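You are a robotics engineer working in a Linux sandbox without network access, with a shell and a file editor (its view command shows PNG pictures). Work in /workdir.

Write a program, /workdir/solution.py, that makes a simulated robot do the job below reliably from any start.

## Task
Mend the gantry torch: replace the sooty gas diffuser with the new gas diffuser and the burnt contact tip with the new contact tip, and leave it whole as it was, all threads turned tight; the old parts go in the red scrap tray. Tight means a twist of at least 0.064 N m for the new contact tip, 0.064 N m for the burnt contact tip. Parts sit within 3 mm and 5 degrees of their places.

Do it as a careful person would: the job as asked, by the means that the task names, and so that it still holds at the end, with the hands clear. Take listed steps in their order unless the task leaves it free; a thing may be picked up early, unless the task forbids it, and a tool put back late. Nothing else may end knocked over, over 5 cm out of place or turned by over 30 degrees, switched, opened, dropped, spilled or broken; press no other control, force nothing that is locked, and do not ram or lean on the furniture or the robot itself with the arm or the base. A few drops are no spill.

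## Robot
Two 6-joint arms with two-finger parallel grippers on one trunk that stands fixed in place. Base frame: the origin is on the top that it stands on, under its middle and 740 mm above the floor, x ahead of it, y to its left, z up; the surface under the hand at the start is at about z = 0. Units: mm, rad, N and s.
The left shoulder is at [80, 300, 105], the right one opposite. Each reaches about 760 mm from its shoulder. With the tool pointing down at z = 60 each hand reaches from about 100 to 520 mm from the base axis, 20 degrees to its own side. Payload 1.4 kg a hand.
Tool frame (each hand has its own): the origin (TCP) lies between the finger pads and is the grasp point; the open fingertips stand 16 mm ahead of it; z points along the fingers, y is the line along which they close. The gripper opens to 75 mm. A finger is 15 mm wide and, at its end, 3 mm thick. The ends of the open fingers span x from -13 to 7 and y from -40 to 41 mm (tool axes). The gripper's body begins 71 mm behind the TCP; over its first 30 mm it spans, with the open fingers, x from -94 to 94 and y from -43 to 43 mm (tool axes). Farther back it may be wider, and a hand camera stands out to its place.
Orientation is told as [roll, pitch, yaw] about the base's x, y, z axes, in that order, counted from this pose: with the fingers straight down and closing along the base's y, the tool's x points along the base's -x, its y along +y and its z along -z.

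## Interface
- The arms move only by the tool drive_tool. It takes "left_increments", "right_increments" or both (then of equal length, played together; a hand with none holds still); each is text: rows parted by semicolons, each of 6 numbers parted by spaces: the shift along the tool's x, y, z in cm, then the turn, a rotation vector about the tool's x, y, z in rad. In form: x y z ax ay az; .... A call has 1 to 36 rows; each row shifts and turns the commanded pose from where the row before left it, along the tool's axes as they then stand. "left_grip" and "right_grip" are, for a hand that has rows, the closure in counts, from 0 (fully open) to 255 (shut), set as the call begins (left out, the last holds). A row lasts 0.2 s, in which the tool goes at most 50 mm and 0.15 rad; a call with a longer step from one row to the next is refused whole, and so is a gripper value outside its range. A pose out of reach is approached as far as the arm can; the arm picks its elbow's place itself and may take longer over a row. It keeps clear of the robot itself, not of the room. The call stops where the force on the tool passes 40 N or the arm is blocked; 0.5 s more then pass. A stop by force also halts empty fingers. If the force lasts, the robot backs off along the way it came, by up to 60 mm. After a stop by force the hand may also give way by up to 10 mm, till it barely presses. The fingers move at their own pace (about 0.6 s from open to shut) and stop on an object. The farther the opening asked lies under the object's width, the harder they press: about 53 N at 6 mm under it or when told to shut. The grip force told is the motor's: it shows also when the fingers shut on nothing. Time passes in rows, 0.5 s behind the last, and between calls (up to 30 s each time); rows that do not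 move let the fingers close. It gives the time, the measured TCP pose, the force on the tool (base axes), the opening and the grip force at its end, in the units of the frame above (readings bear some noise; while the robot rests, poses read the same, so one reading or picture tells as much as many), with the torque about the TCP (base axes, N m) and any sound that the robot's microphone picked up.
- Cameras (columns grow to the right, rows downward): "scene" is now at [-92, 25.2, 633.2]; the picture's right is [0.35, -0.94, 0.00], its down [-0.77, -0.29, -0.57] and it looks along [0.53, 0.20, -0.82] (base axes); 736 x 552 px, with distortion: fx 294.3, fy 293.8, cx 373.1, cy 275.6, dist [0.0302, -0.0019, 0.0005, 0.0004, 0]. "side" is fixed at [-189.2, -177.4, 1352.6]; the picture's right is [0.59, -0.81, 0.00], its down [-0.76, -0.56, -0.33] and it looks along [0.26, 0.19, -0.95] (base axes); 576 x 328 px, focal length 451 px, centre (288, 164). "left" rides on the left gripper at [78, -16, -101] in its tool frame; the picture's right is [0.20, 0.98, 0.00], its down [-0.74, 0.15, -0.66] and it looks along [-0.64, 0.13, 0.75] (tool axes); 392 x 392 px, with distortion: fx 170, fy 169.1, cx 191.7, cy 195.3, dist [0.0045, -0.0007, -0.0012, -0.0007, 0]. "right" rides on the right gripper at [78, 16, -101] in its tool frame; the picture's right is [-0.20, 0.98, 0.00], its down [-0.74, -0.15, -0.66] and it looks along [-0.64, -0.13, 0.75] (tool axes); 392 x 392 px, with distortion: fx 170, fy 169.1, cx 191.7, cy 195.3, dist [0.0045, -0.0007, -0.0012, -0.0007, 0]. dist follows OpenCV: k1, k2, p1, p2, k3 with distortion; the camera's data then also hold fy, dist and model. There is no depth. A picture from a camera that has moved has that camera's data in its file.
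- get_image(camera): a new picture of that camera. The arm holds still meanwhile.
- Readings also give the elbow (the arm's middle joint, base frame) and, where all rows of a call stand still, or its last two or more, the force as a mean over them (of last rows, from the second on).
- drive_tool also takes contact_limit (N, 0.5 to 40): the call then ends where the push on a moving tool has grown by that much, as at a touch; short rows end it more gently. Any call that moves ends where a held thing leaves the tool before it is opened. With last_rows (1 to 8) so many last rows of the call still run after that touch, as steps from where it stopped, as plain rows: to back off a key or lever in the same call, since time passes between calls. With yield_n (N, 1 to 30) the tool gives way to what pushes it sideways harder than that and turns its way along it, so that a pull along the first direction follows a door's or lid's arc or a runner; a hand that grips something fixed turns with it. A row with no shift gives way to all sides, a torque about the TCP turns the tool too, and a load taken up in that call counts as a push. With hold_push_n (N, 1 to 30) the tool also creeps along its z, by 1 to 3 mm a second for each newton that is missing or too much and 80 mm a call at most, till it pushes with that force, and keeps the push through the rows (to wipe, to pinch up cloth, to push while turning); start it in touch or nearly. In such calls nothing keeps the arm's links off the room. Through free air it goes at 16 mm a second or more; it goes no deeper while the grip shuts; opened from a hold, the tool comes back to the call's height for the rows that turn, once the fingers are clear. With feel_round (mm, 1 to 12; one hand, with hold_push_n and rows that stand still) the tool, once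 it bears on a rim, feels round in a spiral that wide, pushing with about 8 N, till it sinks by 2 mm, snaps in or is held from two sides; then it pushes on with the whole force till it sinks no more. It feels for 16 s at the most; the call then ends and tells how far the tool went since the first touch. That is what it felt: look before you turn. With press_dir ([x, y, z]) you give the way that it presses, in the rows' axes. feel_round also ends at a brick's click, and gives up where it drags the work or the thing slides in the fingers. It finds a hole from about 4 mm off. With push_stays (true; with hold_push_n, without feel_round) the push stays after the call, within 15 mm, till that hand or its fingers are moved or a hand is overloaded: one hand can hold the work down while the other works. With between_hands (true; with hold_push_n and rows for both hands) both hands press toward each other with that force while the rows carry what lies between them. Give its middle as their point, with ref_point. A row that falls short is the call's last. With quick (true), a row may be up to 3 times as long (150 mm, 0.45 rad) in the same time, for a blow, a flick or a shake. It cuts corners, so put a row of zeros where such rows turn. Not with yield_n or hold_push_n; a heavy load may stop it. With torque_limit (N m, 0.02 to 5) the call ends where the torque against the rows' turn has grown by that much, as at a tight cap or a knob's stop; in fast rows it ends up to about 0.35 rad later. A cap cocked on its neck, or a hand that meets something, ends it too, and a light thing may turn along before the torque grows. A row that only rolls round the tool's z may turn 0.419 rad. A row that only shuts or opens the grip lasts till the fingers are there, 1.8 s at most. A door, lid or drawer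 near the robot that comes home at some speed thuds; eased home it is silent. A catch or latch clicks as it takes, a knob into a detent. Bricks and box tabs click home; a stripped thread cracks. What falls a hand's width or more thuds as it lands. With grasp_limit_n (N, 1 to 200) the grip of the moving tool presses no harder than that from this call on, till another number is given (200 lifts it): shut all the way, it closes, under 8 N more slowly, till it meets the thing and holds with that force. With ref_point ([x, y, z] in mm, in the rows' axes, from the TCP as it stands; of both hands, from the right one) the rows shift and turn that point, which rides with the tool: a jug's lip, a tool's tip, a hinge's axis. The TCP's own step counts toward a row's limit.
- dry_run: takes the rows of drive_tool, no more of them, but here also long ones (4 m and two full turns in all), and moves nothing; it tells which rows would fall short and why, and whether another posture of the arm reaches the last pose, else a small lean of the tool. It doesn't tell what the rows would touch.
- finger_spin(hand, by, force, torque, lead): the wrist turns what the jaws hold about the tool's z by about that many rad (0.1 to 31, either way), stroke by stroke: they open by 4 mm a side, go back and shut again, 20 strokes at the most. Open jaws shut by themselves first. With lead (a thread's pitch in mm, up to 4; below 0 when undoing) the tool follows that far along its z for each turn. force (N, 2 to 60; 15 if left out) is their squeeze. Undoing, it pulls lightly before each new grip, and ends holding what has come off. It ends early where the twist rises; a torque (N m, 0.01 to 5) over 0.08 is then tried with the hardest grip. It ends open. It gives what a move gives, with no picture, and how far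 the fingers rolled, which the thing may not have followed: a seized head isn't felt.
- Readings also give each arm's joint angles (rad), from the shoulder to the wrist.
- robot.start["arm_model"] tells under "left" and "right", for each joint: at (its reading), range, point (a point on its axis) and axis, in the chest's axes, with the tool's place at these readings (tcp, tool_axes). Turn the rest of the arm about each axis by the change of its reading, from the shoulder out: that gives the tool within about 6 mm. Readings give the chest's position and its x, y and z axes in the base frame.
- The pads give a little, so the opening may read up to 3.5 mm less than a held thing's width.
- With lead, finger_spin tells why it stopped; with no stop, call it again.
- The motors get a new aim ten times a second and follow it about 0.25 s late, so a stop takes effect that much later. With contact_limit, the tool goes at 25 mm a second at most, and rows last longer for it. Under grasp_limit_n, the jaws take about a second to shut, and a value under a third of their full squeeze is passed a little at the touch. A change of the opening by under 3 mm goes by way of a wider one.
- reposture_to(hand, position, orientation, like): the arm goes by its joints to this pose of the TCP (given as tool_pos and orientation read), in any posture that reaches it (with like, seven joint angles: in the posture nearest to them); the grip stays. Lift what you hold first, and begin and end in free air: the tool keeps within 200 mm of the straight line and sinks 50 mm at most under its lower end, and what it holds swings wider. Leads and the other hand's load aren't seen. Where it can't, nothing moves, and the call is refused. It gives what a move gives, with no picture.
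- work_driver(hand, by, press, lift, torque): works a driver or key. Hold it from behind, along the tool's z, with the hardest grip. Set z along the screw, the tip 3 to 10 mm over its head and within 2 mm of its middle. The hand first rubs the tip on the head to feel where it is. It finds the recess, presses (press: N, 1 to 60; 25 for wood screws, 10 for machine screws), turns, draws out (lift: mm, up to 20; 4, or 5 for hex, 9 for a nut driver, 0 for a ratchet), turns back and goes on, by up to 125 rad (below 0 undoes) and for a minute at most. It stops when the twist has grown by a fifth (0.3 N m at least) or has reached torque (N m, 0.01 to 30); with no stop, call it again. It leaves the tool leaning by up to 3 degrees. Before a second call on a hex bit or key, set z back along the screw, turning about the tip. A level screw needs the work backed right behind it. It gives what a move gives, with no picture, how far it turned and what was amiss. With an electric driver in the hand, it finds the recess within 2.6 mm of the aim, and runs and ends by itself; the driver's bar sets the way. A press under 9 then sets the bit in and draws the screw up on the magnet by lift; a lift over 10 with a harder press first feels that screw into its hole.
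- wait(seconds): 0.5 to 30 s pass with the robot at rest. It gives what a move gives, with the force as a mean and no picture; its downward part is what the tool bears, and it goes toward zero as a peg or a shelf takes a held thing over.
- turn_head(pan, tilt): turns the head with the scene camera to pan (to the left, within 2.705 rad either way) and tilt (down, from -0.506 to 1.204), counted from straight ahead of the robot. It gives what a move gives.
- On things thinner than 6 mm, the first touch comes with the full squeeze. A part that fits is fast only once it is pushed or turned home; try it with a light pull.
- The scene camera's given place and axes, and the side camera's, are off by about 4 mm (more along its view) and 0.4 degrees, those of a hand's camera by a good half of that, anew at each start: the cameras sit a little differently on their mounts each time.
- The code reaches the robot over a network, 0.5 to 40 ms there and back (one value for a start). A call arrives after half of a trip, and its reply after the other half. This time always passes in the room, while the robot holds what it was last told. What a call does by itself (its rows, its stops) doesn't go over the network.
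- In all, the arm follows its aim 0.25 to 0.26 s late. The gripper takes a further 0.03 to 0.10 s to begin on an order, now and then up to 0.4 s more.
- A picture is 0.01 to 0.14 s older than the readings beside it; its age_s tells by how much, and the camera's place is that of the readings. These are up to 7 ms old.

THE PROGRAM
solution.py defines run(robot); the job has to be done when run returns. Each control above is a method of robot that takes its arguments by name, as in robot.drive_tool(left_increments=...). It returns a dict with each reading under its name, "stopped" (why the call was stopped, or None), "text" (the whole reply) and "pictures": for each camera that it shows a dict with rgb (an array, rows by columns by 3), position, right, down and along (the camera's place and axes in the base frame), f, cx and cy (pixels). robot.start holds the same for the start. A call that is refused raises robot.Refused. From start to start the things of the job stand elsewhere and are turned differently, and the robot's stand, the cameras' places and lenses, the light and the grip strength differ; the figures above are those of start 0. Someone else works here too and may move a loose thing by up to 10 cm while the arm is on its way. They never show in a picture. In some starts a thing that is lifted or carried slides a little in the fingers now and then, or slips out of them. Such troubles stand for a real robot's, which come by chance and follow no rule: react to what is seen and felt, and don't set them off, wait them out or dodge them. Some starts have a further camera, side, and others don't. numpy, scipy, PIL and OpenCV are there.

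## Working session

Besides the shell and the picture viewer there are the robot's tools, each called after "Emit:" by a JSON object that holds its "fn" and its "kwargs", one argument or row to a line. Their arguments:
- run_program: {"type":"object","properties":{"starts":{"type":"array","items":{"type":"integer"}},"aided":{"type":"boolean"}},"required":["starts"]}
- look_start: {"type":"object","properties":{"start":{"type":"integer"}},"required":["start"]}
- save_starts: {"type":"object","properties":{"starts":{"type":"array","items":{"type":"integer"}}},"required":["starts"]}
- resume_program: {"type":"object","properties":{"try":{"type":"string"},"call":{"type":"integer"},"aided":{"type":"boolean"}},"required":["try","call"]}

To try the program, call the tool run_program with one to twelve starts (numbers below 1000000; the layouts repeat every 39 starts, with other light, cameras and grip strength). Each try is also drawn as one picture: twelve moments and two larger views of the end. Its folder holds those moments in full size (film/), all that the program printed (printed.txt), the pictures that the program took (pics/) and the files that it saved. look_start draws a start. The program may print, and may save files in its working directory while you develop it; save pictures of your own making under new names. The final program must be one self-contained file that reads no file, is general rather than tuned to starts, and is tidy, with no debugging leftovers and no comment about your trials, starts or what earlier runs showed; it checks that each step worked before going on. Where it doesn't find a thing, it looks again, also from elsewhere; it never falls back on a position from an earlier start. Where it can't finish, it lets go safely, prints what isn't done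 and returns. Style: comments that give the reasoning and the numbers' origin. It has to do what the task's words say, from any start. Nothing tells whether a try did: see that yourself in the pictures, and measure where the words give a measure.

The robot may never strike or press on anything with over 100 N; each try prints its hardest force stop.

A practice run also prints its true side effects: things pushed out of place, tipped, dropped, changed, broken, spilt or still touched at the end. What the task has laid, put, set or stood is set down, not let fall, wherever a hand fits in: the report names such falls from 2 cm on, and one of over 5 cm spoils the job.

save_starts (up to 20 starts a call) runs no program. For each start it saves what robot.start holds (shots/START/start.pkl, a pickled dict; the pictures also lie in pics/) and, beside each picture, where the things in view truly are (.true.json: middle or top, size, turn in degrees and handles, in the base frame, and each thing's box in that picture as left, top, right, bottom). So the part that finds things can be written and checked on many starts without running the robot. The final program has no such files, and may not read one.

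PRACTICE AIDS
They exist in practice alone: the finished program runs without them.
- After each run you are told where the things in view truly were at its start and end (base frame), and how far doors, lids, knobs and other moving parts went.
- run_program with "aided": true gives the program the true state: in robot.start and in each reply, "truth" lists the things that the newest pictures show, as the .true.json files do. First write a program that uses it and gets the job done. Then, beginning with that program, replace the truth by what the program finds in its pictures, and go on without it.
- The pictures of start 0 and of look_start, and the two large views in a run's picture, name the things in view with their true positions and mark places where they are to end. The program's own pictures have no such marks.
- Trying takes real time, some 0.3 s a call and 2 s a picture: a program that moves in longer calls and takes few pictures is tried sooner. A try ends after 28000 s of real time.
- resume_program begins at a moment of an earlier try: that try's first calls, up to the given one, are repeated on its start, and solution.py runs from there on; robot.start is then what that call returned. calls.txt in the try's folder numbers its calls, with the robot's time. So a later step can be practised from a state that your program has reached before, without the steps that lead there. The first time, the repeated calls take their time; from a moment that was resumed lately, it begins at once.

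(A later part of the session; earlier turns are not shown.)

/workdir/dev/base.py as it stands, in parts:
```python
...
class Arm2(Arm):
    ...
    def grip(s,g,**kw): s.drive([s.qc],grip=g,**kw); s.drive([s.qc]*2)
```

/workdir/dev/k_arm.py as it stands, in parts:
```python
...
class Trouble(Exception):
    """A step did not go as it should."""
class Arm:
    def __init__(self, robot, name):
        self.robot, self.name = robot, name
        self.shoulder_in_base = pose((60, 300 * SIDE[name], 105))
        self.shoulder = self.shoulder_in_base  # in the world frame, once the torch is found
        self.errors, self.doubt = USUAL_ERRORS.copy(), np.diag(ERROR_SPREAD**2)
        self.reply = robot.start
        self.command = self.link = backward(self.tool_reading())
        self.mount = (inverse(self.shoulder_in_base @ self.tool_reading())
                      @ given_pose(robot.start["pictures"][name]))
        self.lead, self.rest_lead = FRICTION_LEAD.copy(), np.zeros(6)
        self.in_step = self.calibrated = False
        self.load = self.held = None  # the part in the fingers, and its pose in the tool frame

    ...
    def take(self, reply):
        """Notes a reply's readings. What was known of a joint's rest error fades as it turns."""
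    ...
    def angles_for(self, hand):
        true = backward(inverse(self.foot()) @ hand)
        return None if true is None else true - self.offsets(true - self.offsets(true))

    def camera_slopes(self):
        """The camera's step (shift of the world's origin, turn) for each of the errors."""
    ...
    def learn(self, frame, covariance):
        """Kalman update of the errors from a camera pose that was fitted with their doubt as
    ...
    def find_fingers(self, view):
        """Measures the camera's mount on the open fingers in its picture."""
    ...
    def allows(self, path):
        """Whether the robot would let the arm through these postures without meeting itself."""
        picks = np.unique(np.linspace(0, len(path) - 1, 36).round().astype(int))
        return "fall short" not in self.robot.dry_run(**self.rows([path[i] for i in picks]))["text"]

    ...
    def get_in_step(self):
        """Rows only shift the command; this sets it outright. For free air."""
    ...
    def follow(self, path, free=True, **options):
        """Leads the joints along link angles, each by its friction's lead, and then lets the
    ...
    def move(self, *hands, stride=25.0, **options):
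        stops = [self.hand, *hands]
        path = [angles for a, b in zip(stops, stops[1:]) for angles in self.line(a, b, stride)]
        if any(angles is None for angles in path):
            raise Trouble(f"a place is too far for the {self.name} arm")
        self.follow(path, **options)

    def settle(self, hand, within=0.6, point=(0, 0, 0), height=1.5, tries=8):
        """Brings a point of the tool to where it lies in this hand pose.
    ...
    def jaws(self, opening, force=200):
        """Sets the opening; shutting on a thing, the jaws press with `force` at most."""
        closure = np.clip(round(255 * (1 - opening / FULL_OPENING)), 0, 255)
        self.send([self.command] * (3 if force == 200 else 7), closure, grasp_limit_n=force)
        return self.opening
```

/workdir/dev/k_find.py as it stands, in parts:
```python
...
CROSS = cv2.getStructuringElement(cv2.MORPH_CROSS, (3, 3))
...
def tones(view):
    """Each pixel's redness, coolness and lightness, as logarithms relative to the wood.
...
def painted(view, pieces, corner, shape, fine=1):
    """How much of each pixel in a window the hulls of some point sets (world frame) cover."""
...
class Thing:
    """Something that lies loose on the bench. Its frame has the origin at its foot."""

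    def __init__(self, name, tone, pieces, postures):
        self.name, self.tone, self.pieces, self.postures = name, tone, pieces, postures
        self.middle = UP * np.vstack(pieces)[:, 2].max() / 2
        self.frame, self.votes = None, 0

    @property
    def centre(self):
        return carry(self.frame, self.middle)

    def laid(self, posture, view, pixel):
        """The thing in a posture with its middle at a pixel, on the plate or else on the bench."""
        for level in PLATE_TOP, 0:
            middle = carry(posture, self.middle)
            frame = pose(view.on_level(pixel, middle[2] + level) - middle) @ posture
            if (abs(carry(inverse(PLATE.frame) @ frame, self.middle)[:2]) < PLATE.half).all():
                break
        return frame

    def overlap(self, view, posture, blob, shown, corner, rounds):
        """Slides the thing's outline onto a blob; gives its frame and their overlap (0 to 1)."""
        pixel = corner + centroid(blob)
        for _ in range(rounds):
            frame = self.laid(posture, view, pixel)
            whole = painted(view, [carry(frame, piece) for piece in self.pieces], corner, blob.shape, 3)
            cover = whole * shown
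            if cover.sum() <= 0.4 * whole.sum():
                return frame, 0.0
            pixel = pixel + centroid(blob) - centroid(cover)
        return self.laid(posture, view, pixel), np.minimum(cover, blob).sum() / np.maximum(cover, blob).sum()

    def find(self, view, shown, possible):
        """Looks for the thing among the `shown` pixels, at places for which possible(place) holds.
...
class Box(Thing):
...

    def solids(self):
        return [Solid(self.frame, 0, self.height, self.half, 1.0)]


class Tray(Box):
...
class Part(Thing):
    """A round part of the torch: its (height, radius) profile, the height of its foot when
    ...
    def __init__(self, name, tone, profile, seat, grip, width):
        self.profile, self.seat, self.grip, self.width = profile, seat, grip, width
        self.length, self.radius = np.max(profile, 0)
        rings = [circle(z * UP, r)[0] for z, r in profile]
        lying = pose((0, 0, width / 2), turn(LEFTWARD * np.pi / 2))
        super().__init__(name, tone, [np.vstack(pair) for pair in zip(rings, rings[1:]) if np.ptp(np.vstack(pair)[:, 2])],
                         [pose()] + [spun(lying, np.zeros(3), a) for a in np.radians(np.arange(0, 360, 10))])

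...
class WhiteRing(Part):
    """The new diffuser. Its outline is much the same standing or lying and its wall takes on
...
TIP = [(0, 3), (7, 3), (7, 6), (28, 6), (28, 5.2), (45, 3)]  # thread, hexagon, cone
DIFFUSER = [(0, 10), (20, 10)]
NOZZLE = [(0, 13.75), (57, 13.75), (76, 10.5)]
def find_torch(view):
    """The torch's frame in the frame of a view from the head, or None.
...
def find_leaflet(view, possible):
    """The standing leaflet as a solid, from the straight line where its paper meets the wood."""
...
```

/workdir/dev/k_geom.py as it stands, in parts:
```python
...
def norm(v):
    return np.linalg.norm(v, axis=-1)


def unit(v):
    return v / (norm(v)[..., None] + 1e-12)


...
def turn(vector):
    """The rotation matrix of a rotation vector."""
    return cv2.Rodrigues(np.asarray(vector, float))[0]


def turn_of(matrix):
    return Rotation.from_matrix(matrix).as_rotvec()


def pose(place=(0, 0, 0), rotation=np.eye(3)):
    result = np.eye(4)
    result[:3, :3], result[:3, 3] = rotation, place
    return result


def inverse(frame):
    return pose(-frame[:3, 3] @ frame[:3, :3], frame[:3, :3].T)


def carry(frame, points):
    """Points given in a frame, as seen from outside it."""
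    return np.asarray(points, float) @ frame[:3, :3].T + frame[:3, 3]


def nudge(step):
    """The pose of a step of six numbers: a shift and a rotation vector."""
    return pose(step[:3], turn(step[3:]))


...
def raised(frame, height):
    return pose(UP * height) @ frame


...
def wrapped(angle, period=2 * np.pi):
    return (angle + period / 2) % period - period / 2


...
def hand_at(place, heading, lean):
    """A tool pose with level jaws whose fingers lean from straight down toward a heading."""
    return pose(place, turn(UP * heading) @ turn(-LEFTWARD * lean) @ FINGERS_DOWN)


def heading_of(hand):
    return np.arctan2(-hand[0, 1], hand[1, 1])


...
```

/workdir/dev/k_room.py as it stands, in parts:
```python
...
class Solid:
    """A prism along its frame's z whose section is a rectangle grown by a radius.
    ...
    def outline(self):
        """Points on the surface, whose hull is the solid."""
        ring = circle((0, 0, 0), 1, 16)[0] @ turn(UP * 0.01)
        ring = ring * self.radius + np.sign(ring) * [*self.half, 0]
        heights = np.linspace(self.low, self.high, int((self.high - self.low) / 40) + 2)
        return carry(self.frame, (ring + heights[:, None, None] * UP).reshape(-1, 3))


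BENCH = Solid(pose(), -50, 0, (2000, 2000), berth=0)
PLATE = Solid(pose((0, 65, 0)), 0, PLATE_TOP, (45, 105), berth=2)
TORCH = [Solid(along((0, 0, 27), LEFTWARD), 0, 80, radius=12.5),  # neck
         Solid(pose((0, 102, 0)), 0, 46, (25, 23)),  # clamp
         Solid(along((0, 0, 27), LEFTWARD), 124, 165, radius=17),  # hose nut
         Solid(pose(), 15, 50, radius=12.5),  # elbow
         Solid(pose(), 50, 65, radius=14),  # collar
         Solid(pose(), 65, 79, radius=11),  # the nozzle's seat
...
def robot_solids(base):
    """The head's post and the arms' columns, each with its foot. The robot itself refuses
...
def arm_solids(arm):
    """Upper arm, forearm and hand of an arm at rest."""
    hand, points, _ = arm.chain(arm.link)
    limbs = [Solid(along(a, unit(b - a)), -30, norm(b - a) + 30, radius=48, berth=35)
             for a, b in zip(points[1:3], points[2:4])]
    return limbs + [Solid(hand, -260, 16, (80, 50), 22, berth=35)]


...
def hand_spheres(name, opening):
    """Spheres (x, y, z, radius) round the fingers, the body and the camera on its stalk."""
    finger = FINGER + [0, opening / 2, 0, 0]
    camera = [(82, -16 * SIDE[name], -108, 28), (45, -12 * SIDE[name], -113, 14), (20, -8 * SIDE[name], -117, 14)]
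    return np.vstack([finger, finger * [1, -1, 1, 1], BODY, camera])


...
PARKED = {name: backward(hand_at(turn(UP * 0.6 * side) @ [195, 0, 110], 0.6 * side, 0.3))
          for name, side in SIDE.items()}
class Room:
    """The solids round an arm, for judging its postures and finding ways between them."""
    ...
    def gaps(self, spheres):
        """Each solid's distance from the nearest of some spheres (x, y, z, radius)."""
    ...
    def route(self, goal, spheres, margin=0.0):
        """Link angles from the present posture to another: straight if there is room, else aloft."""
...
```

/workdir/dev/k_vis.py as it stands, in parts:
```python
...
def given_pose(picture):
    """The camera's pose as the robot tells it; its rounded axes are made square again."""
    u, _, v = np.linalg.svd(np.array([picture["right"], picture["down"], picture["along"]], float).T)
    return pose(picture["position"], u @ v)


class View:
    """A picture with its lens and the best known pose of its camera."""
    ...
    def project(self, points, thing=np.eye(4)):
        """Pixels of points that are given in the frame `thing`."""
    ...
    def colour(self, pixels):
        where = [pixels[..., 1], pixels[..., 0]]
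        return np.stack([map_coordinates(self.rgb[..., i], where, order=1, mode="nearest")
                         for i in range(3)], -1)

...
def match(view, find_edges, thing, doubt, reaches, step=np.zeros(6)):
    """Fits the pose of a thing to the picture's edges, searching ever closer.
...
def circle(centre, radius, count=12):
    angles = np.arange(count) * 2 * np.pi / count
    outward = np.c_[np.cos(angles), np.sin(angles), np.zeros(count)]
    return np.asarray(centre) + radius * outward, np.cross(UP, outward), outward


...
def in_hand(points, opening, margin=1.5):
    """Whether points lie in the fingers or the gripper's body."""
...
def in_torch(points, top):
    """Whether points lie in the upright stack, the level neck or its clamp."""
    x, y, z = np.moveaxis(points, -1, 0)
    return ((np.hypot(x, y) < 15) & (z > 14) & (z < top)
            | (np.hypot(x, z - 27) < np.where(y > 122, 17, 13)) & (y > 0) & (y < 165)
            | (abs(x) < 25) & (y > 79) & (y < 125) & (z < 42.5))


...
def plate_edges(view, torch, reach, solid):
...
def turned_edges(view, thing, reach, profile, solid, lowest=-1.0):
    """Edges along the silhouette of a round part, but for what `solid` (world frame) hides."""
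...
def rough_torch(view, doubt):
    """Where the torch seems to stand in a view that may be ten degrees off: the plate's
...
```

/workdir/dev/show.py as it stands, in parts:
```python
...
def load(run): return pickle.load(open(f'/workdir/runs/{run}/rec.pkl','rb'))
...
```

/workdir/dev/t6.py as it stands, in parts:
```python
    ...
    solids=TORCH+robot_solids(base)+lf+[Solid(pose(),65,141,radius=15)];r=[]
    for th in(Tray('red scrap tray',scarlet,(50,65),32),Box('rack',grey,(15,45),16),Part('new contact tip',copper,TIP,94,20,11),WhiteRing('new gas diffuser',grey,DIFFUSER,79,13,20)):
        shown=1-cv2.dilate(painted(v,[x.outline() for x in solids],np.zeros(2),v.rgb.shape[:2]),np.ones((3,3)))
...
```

```bash
cd /workdir/dev; python3 - <<'E'
s=open('k_find.py').read()
s=s.replace('''        return self.laid(posture, view, pixel), np.minimum(cover, blob).sum() / np.maximum(cover, blob).sum()
''','''        overlap = np.minimum(cover, blob).sum() / np.maximum(cover, blob).sum()
        return self.laid(posture, view, pixel), overlap * (0.8 + 0.2 * cover.sum() / whole.sum())
''')
s=s.replace('''    def solids(self):
        return [Solid(self.frame, 0, self.length, radius=self.radius)]
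''','''    @property
    def home(self):
        return pose(self.seat * UP)

    @property
    def standing(self):
        return self.frame[2, 2] > 0.7

    def solids(self):
        return [Solid(self.frame, 0, self.length, radius=self.radius)]

    def edges(self, view, frame, reach, solid):
        """Its outline's edges in a view, where they have the part's colour on their inner side."""
        points, found, normals = turned_edges(view, frame, reach, self.profile, solid)
        return points, found, normals
''')
s=s.replace("        self.length, self.radius = np.max(profile, 0)\n","        self.length, self.radius = np.max(profile, 0)\n        self.mounted = False\n")
open('k_find.py','w').write(s)
E
cat > k_cell.py <<'E'
from k_find import *
from collections import namedtuple

# ---------------------------------------------------------------------------
# The work cell: what stands where, looking, and getting about
# ---------------------------------------------------------------------------

HEADINGS = np.radians(np.arange(-180, 180, 15))


class Cell:
    def __init__(self, robot):
        self.robot = robot
        self.arms = [Arm(robot, name) for name in ("right", "left")]
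        # Sizes from the hand cameras' pictures and the jaws' opening. The tips are held on the
        # hexagon, the nozzle on its straight part, the diffuser clear of the seat below it.
        self.nozzle = Part("nozzle", copper, NOZZLE, 65, 52, 27.5)
        self.old_tip = Part("burnt contact tip", soot, TIP, 94, 20, 11)
        self.new_tip = Part("new contact tip", copper, TIP, 94, 20, 11)
        self.old_diffuser = Part("sooty gas diffuser", soot, DIFFUSER, 79, 13, 20)
        self.new_diffuser = WhiteRing("new gas diffuser", grey, DIFFUSER, 79, 13, 20)
        self.tray = Tray("scrap tray", scarlet, (50, 65), 32)
        self.rack = Box("tip rack", grey, (15, 45), 16)
        for part in self.nozzle, self.old_tip, self.old_diffuser:
            part.mounted, part.frame = True, part.home
        self.things = [self.tray, self.rack, self.new_tip, self.new_diffuser,
                       self.nozzle, self.old_tip, self.old_diffuser]
        self.base = self.head = self.overview = None
        self.fixtures = []

    # -- what is where

    def placed(self, *without):
        return [thing for thing in self.things if thing.frame is not None and thing not in without]

    def solids(self, arm, *without):
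        """Everything that stands on the bench, as far as it is known, and the arm at rest."""
        return (TORCH + self.fixtures + [solid for thing in self.placed(*without) for solid in thing.solids()]
                + [solid for other in self.arms if other is not arm for solid in arm_solids(other)])

    def room(self, arm, *without):
        """The bench ends some 240 mm outside a shoulder at the least, and a wall may follow;
        the hand goes farther out only for a thing that lies there."""
        across = [carry(inverse(self.base), thing.centre)[1] for thing in self.placed()]
        sides = [Solid(self.base @ pose((0, side * (max(530, 170 + max(side * y for y in across)) + 100), 0)),
                       0, 900, (900, 100)) for side in (1, -1)]
        return Room(arm, [BENCH, PLATE] + sides + self.solids(arm, *without))

    def on_bench(self, place):
        x, y, _ = carry(inverse(self.base), place)
        return -60 < x < 600 and abs(y) < 600

    def shown(self, view, arm, *without):
        """The pixels that are not taken up by what is already known, or by the hand itself."""
        pieces = [solid.outline() for solid in self.solids(arm, *without)]
        if self.tray in self.placed(*without) and all(thing.tone is not soot for thing in without):
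            pieces.append(carry(self.tray.frame, self.tray.pieces[0]))
        if arm:
            hand = arm.hand
            balls = hand_spheres(arm.name, arm.opening)[:-3]
            corners = np.vstack([np.eye(3), -np.eye(3)])
            pieces += [carry(hand, ball[:3] + 1.3 * ball[3] * corners) for ball in balls]
            if arm.load and arm.load not in without:
                pieces += [carry(hand @ arm.held, piece) for piece in arm.load.pieces]
        return 1 - cv2.dilate(painted(view, pieces, np.zeros(2), view.rgb.shape[:2]), CROSS)

    def sees(self, view, thing, arm=None):
        """Looks for a loose thing in a view, and notes its place."""
        return thing.find(view, self.shown(view, arm, thing), self.on_bench)

    def share_seen(self, view, arm, part, frame):
        """How much of a part's outline, were it at `frame`, has the part's colour."""
        cover = painted(view, [carry(frame, piece) for piece in part.pieces], np.zeros(2), view.rgb.shape[:2])
        cover = cv2.erode(cover, CROSS)
        return (part.tone(*tones(view)) * cover).sum() / (cover.sum() + 1e-9)

    # -- the head camera

    def head_picture(self):
        picture = self.robot.get_image(camera="scene")["pictures"]["scene"]
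        return View(picture, given_pose(picture))

    def set_up(self):
        """Clears the head camera's view and ties the world frame to the torch."""
        for arm in self.arms:
            # A hand may begin close by the leaflet, so it first draws straight back and up.
            arm.take(arm.reply)
            arm.move(arm.shoulder @ hand_at((220, 0, 85), 0, 0.3))
            arm.get_in_step()
            arm.follow(np.linspace(arm.link, PARKED[arm.name], 6)[1:])
        for pan in 0, 0.4, -0.4:
            self.robot.turn_head(pan=pan, tilt=1.0)
            view = self.head_picture()
            torch = find_torch(view)
            if torch is not None:
                break
        else:
            raise Trouble("the torch is not to be seen")
        self.head = inverse(torch)
        self.base = inverse(pose(torch[:3, 3] * FLAT, turn(UP * turn_of(torch[:3, :3])[2])))
        for arm in self.arms:
            arm.shoulder = self.base @ arm.shoulder_in_base
        view.frame = self.head @ view.frame
        self.survey(view)

    def survey(self, view=None):
        """Finds the leaflet and all loose things afresh. What is not seen is taken to have stayed."""
        if view is None:
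            self.park()
            view = self.head_picture()
            view.frame = self.head @ view.frame
        self.overview = view
        self.fixtures = robot_solids(self.base) + (find_leaflet(view, self.on_bench) or self.fixtures[7:])
        loose = [thing for thing in self.things if not getattr(thing, "mounted", False)
                 and all(thing is not arm.load for arm in self.arms)]
        return [thing for thing in loose if self.sees(view, thing)]

    def free_spots(self, arm, part):
        """Bare places on the bench, best first: apart from other things, handy to arm and torch."""
        spots = carry(self.base, np.mgrid[50:430:25, -400:401:25, :1].reshape(3, -1).T)
        redness, coolness, _ = tones(self.overview)
        pixels = self.overview.project(spots[:, None] + np.vstack([circle((0, 0, 0), r)[0] for r in (10, 22, 34)]))
        bare = map_coordinates(1.0 * ((abs(redness) < 0.12) & (abs(coolness) < 0.2)), pixels.T[::-1], order=0).min(0)
        room = Room(arm, [PLATE] + self.solids(arm, part))
        others = [thing.centre for thing in self.placed(part) if isinstance(thing, Part) and not thing.mounted]
        scored = []
        for spot in spots[bare > 0]:
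            gap = room.gaps(np.array([[*spot + 10 * UP, 0]])).min()
            apart = min([norm(spot - centre) for centre in others] + [150])
            if gap > 40:
                scored.append((0.35 * norm(spot) + 0.4 * abs(norm((spot - arm.shoulder[:3, 3]) * FLAT) - 330)
                               - 1.5 * min(gap, 70) - apart, spot))
        return [spot for _, spot in sorted(scored, key=lambda entry: entry[0])]

    # -- getting about

    def spheres(self, arm):
        spheres = hand_spheres(arm.name, arm.opening)
        return np.vstack([spheres, arm.load.spheres(arm.held)]) if arm.load else spheres

    def travel(self, arm, hand, *then, margin=0.0):
        """Takes the hand to a pose if there is a way, also on to the poses `then`."""
        path = self.room(arm).route(arm.angles_for(hand), self.spheres(arm), margin)
        if path is None or not arm.allows([*path[1::2], *(arm.angles_for(stop) for stop in (hand, *then))]):
            return False
        arm.follow(path)
        return True

    def park(self):
        for arm in self.arms:
            if abs(arm.link - PARKED[arm.name]).max() > 0.06:
                path = self.room(arm).route(PARKED[arm.name], self.spheres(arm))
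                if path is None:
                    raise Trouble(f"the {arm.name} arm has no way back")
                arm.follow(path)

    def vantage(self, arm, target, height, used=(), margin=0.0):
        """Takes the hand to where its camera has the target well clear of the fingers, from a
        heading far from the `used` ones. False if it can't."""
        room, spheres, options = self.room(arm), self.spheres(arm), []
        for lean, back in (0.35, 0.8 * height - 54), (0.45, 0.9 * height - 54), (0.3, 0.6 * height - 54):
            for heading in HEADINGS:
                hand = hand_at(target + height * UP - back * turn(UP * heading)[:, 0], heading, lean)
                novelty = min([abs(wrapped(heading - other)) for other in used] + [1.0])
                options.append((room.cost(hand, spheres, margin) + 4 * abs(lean - 0.35) - 12 * novelty, hand))
        options = sorted((o for o in options if np.isfinite(o[0])), key=lambda option: option[0])
        return any(self.travel(arm, hand, margin=margin) for _, hand in options[:12])

    # -- the hand cameras

    def look(self, arm):
        """A picture from the hand. Whatever it shows of the plate corrects the arm's errors."""
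        view = arm.picture()
        self.sight_torch(arm, view)
        return view

    def sight_torch(self, arm, view):
        slopes = arm.camera_slopes()
        doubt = slopes @ arm.doubt @ slopes.T
        start = np.zeros(6) if arm.calibrated else rough_torch(view, doubt)
        if start is None:
            return False
        top = max([101] + [part.seat + part.length for part in self.things if getattr(part, "mounted", False)])
        into_hand = inverse(arm.hand)

        def edges(torch, reach):
            return plate_edges(view, torch, reach, lambda points: in_torch(points, top)
                               | in_hand(carry(into_hand @ torch, points), arm.opening))

        near = np.trace(doubt[:3, :3]) < 2.5**2
        step, covariance, agreeing = match(view, edges, np.eye(4), doubt,
                                           (4, 3, 2.5) if near else (8, 6, 4, 3, 2.5), start)
        # A whole view of the plate gives some 150 edges; a first fit must have most of them.
        if agreeing < (40 if arm.calibrated else 90):
            return False
        view.frame = inverse(nudge(step)) @ view.frame
        arm.learn(view.frame, covariance)
        arm.calibrated = True
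        return True

    def calibrate(self, arm):
        """The readings are off by degrees and centimetres. Views of the plate from three
        headings measure that; until the first is fitted, the hand keeps 45 mm from everything."""
        self.park()
        used, views, fingers = [], 0, False
        for _ in range(7):
            height, margin = ((150 + 25 * (views == 1), 10) if arm.calibrated else (215, 45))
            if not self.vantage(arm, 55 * LEFTWARD, height, used, margin):
                break
            used.append(heading_of(arm.hand))
            view = arm.picture()
            fingers = fingers or arm.find_fingers(view)
            views += self.sight_torch(arm, view)
            if fingers and views >= 3:
                return
        raise Trouble(f"the {arm.name} hand's camera gets no good view of the plate")

    def search(self, thing):
        """Finds a loose thing: with the head camera, else with the hands' cameras, first
        round the torch, which hides what stands behind it, then all over the bench."""
        if thing in self.survey():
            return True
        grid = carry(self.base, [(x, y, 0) for y in (-150, 150, -380, 380) for x in (330, 130)])
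        for target, count in [(np.zeros(3), 2), *((place, 1) for place in grid)]:
            for arm in sorted(self.arms, key=lambda arm: norm(arm.shoulder[:3, 3] - target))[:count]:
                used = []
                while len(used) < count and not arm.load and self.vantage(arm, target, 165, used, 5):
                    used.append(heading_of(arm.hand))
                    if self.sees(self.look(arm), thing, arm):
                        self.park()
                        return True
                self.park()
        thing.frame = None
        return False
E
cat > k_job.py <<'E'
from k_cell import *

# ---------------------------------------------------------------------------
# Handling the parts
# ---------------------------------------------------------------------------

# Where a part's axis crosses the pads (tool frame). A lying tip is too thin for the deep grip.
DEEP_GRIP, SHALLOW_GRIP = np.array([-1.0, 0, 8]), np.array([1.0, 0, 12.5])
# The fingers' angle to the part's axis, best first. A lean of 0.28 keeps the wrist off its
# limit. A lying part is held slantwise, so that the hand is still above it once it is upright.
UPRIGHT_LEANS = (0.28, 0.42, 0.15, 0.56, 0.7, 0.85, 1.0)
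RAISING_LEANS = (-1.0, -1.15, -0.9, 1.05, 1.2)
LYING_LEANS = (-1.3, 1.85, -1.1, 2.0, 2.15, 1.35, 2.3)
GRIP_FORCE = 30  # N; the nozzle's O-rings take 12 N to pull

Way = namedtuple("Way", "cost spin hand hover")
Plan = namedtuple("Plan", "cost arm held opening way")


def about_axis(angle):
    return pose(rotation=turn(UP * angle))


def held_at(part, lean):
    """A part's pose in the tool frame."""
    point = DEEP_GRIP if part.standing or part.width > 15 else SHALLOW_GRIP
    return inverse(hand_at(part.grip * UP, 0, lean) @ pose(-point))


class Handler(Cell):
    def ways(self, room, part, frame, held, opening, twist=0.0):
        """The ways to hold a part at `frame`, spun about its axis, each with a hover pose to
        come from; cheapest first. With `twist`, the hand must be free to turn that much more."""
        shut = hand_spheres(room.arm.name, part.width)
        both = np.vstack([shut, hand_spheres(room.arm.name, opening)])
        loaded = np.vstack([both, part.spheres(held)])
        on_torch = frame[2, 3] > 50
        ways = []
        for spin in HEADINGS:
            hand = frame @ about_axis(spin) @ inverse(held)
            if abs(hand[2, 1]) > 0.12:  # the jaws stay level
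                continue
            cost = room.cost(hand, both if on_torch else loaded)
            if twist and np.isfinite(cost):
                cost += 0.3 * room.cost(about_axis(twist) @ hand, both)
            if not np.isfinite(cost):
                continue
            if on_torch:  # straight up, till the part and the open fingers are clear of the rest
                exits = [(0.0, UP * (85 if part is self.nozzle else 45))]
            else:  # straight up, or back along the fingers and up
                exits = [(0.0, 75 * UP), (1.0, 75 * unit(0.6 * UP - hand[:3, 2]))]
            extra, away = min(((extra + np.mean([room.cost(pose(share * away) @ hand, both if on_torch else loaded)
                                                 for share in (0.25, 0.55, 1)]), away) for extra, away in exits),
                              key=lambda entry: entry[0])
            if np.isfinite(extra):
                ways.append(Way(cost + extra, spin, hand, pose(away) @ hand))
        return sorted(ways, key=lambda way: way.cost)

    def plans(self, part, leans, goals, arms=None, twist=0.0):
        """The ways to take a part so that it can be brought to one of goals(arm), cheapest first."""
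        plans, rooms = [], [self.room(arm, part) for arm in arms or self.arms]
        for rank, lean in enumerate(leans):
            held = held_at(part, lean)
            for room in rooms:
                for opening, narrow in (part.width + 18, 0), (part.width + 9, 6):
                    picks = self.ways(room, part, part.frame, held, opening)
                    if picks:
                        break
                places = picks and next(filter(None, (self.ways(room, part, goal, held, part.width + 10, twist)
                                                      for goal in goals(room.arm))), None)
                for pick in picks if places else ():
                    # The nozzle is to keep its turn, so it wants the same spin at both ends.
                    place = min(way.cost + 15 * (part is self.nozzle and way.spin != pick.spin) for way in places)
                    plans.append(Plan(pick.cost + place + narrow + 4 * rank, room.arm, held, opening, pick))
            if rank and len(plans) > 3:
                break
        return sorted(plans, key=lambda plan: plan.cost)

    def approach(self, part, plans):
        """Brings an open hand to the hover pose of the first plan that the robot allows."""
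        for plan in plans[:15]:
            if any(arm is not plan.arm and abs(arm.link - PARKED[arm.name]).max() > 0.06 for arm in self.arms):
                self.park()
            if abs(plan.arm.opening - plan.opening) > 2:
                plan.arm.jaws(plan.opening)
            if self.travel(plan.arm, plan.way.hover, plan.way.hand):
                return plan
        raise Trouble(f"no hand gets at the {part.name}")

    def shut_on(self, arm, part, force=GRIP_FORCE):
        arm.jaws(0, force)
        self.check_grip(arm, part)

    def check_grip(self, arm, part):
        """The pads give by up to 3.5 mm; across its corners a tip is 1.7 mm wider."""
        if not -3.5 < arm.opening - part.width < 2.5:
            raise Trouble(f"the {part.name} is not in the fingers")

    def lift(self, arm, part, hover, stride=12.0):
        """Takes a gripped part away; from here on it counts as the arm's load."""
        held = inverse(arm.hand) @ part.frame
        # The pads have centred it and set it parallel to themselves.
        axis = unit(held[:3, 2] * [1, 0, 1])
        side = LEFTWARD if not part is self.nozzle else LEFTWARD
        arm.held = pose(carry(held, part.grip * UP) * [1, 0, 1] - part.grip * axis,
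                        np.c_[np.cross(side, axis), side, axis])
        arm.load, part.frame, part.mounted = part, None, False
        arm.move(hover, stride=stride, free=False)
        self.check_grip(arm, part)

    def measure_load(self, arm, view):
        """Fits the held part's place between the pads to a picture."""
        part, hand = arm.load, arm.hand
        into_hand = inverse(hand)
        centre = pose(part.grip * UP)

        def edges(frame, reach):
            points, found, normals = part.edges(view, frame @ inverse(centre), reach,
                                                lambda p: in_hand(carry(into_hand, p), arm.opening, 0.3))
            return points - part.grip * UP, found, normals

        doubt = np.diag(np.array([2.0, 0.4, 2.0, 0.01, 0.04, 1e-4]) ** 2)
        step, _, agreeing = match(view, edges, hand @ arm.held @ centre, doubt, (6, 4, 3, 2.5))
        self.fitted = step, agreeing
        if agreeing > 15:
            arm.held = arm.held @ centre @ nudge(step) @ inverse(centre)

    def pick_up(self, part, plans):
        """Takes a loose part. It is looked for again from the hover pose and from just above it,
        since only there the arm's errors cancel, and since someone may have moved it."""
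        plan = self.approach(part, plans)
        arm, planned = plan.arm, part.frame
        away = plan.way.hover[:3, 3] - plan.way.hand[:3, 3]
        near = np.clip((part.length - part.grip + 16 if part.standing else 30) / away[2], 0.35, 0.8)
        for share in near, 0:
            if not self.sees(self.look(arm), part, arm):
                raise Trouble(f"the {part.name} is no longer there")
            change = part.frame @ inverse(planned)
            if norm(carry(change, carry(planned, part.middle)) - carry(planned, part.middle)) > 20 or \
                    norm(turn_of(change[:3, :3])) > 0.4:
                raise Replan(f"the {part.name} lies otherwise than it seemed")
            hand = change @ plan.way.hand
            arm.move(pose(share * away) @ hand, stride=10.0)
        arm.settle(hand, 0.8, carry(plan.held, part.grip * UP), height=1.0)
        self.shut_on(arm, part)
        self.lift(arm, part, pose(away) @ arm.hand)
        self.measure_load(arm, self.look(arm))
        return arm

    def take_off(self, part, plans):
        """Pulls the nozzle or a diffuser off the torch."""
        plan = self.approach(part, plans)
        arm, way = plan.arm, plan.way
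        self.look(arm)
        self.grip_on_torch(arm, part, way.hand, plan.held)
        self.lift(arm, part, way.hover)
        if arm.hand[2, 3] < way.hover[2, 3] - 8:
            raise Trouble(f"the {part.name} does not come off")
        return arm

    def grip_on_torch(self, arm, part, hand, held, force=GRIP_FORCE):
        arm.move(hand, stride=10.0)
        arm.settle(hand, 0.7, carry(held, part.grip * UP))
        try:
            self.shut_on(arm, part, force)
        except Trouble:
            part.mounted, part.frame = False, None
            raise

    def bring(self, arm, goals, twist=0.0, count=1):
        """Carries the load to hover over one of the goal frames; gives the frame and the way."""
        part, room = arm.load, self.room(arm)
        goals = iter(goals)
        while True:
            batch = [goal for _, goal in zip(range(count), goals)]
            if not batch:
                raise Trouble(f"the {part.name} can't be brought to its place")
            options = [(way.cost + 15 * (part is self.nozzle and abs(way.spin - arm.spin) > 0.1), goal, way)
                       for goal in batch for way in self.ways(room, part, goal, arm.held, part.width + 10, twist)]
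            for _, goal, way in sorted(options, key=lambda option: option[0])[:8]:
                if self.travel(arm, way.hover, way.hand):
                    self.check_grip(arm, part)
                    return goal, way

    def let_go(self, arm, part, away):
        """Lets the joints' push fall off, opens and withdraws."""
        arm.follow([arm.link], free=False)
        arm.jaws(part.width + 13)
        arm.load = None
        arm.move(pose(away) @ arm.hand, stride=12.0)

    def set_down(self, arm, goal, way):
        """Lowers the load onto a level. The aim lies 3 mm deeper, for the arm's errors; the
        soft joints make a light touch of it."""
        part = arm.load
        hand = goal @ about_axis(way.spin) @ inverse(arm.held)
        arm.move(raised(hand, 12), stride=12.0)
        arm.move(raised(hand, -3), stride=4.0, free=False)
        self.check_grip(arm, part)
        part.frame, part.votes = pose((arm.hand @ arm.held)[:3, 3] * FLAT + goal[2, 3] * UP, goal[:3, :3]), 0
        self.let_go(arm, part, way.hover[:3, 3] - way.hand[:3, 3])

    def spots_for(self, arm, part, postures, count=6):
        for spot in self.free_spots(arm, part)[:3 * count:3]:
            for posture in postures:
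                yield pose(spot - carry(posture, part.middle) * FLAT) @ posture

    def put_aside(self, arm):
        part = arm.load
        self.set_down(arm, *self.bring(arm, self.spots_for(arm, part, part.postures[:1] + part.postures[1::3])))


class Replan(Trouble):
    """A closer look has shown a thing to lie otherwise; its new place is known."""
E
```

```text
(no output)
```

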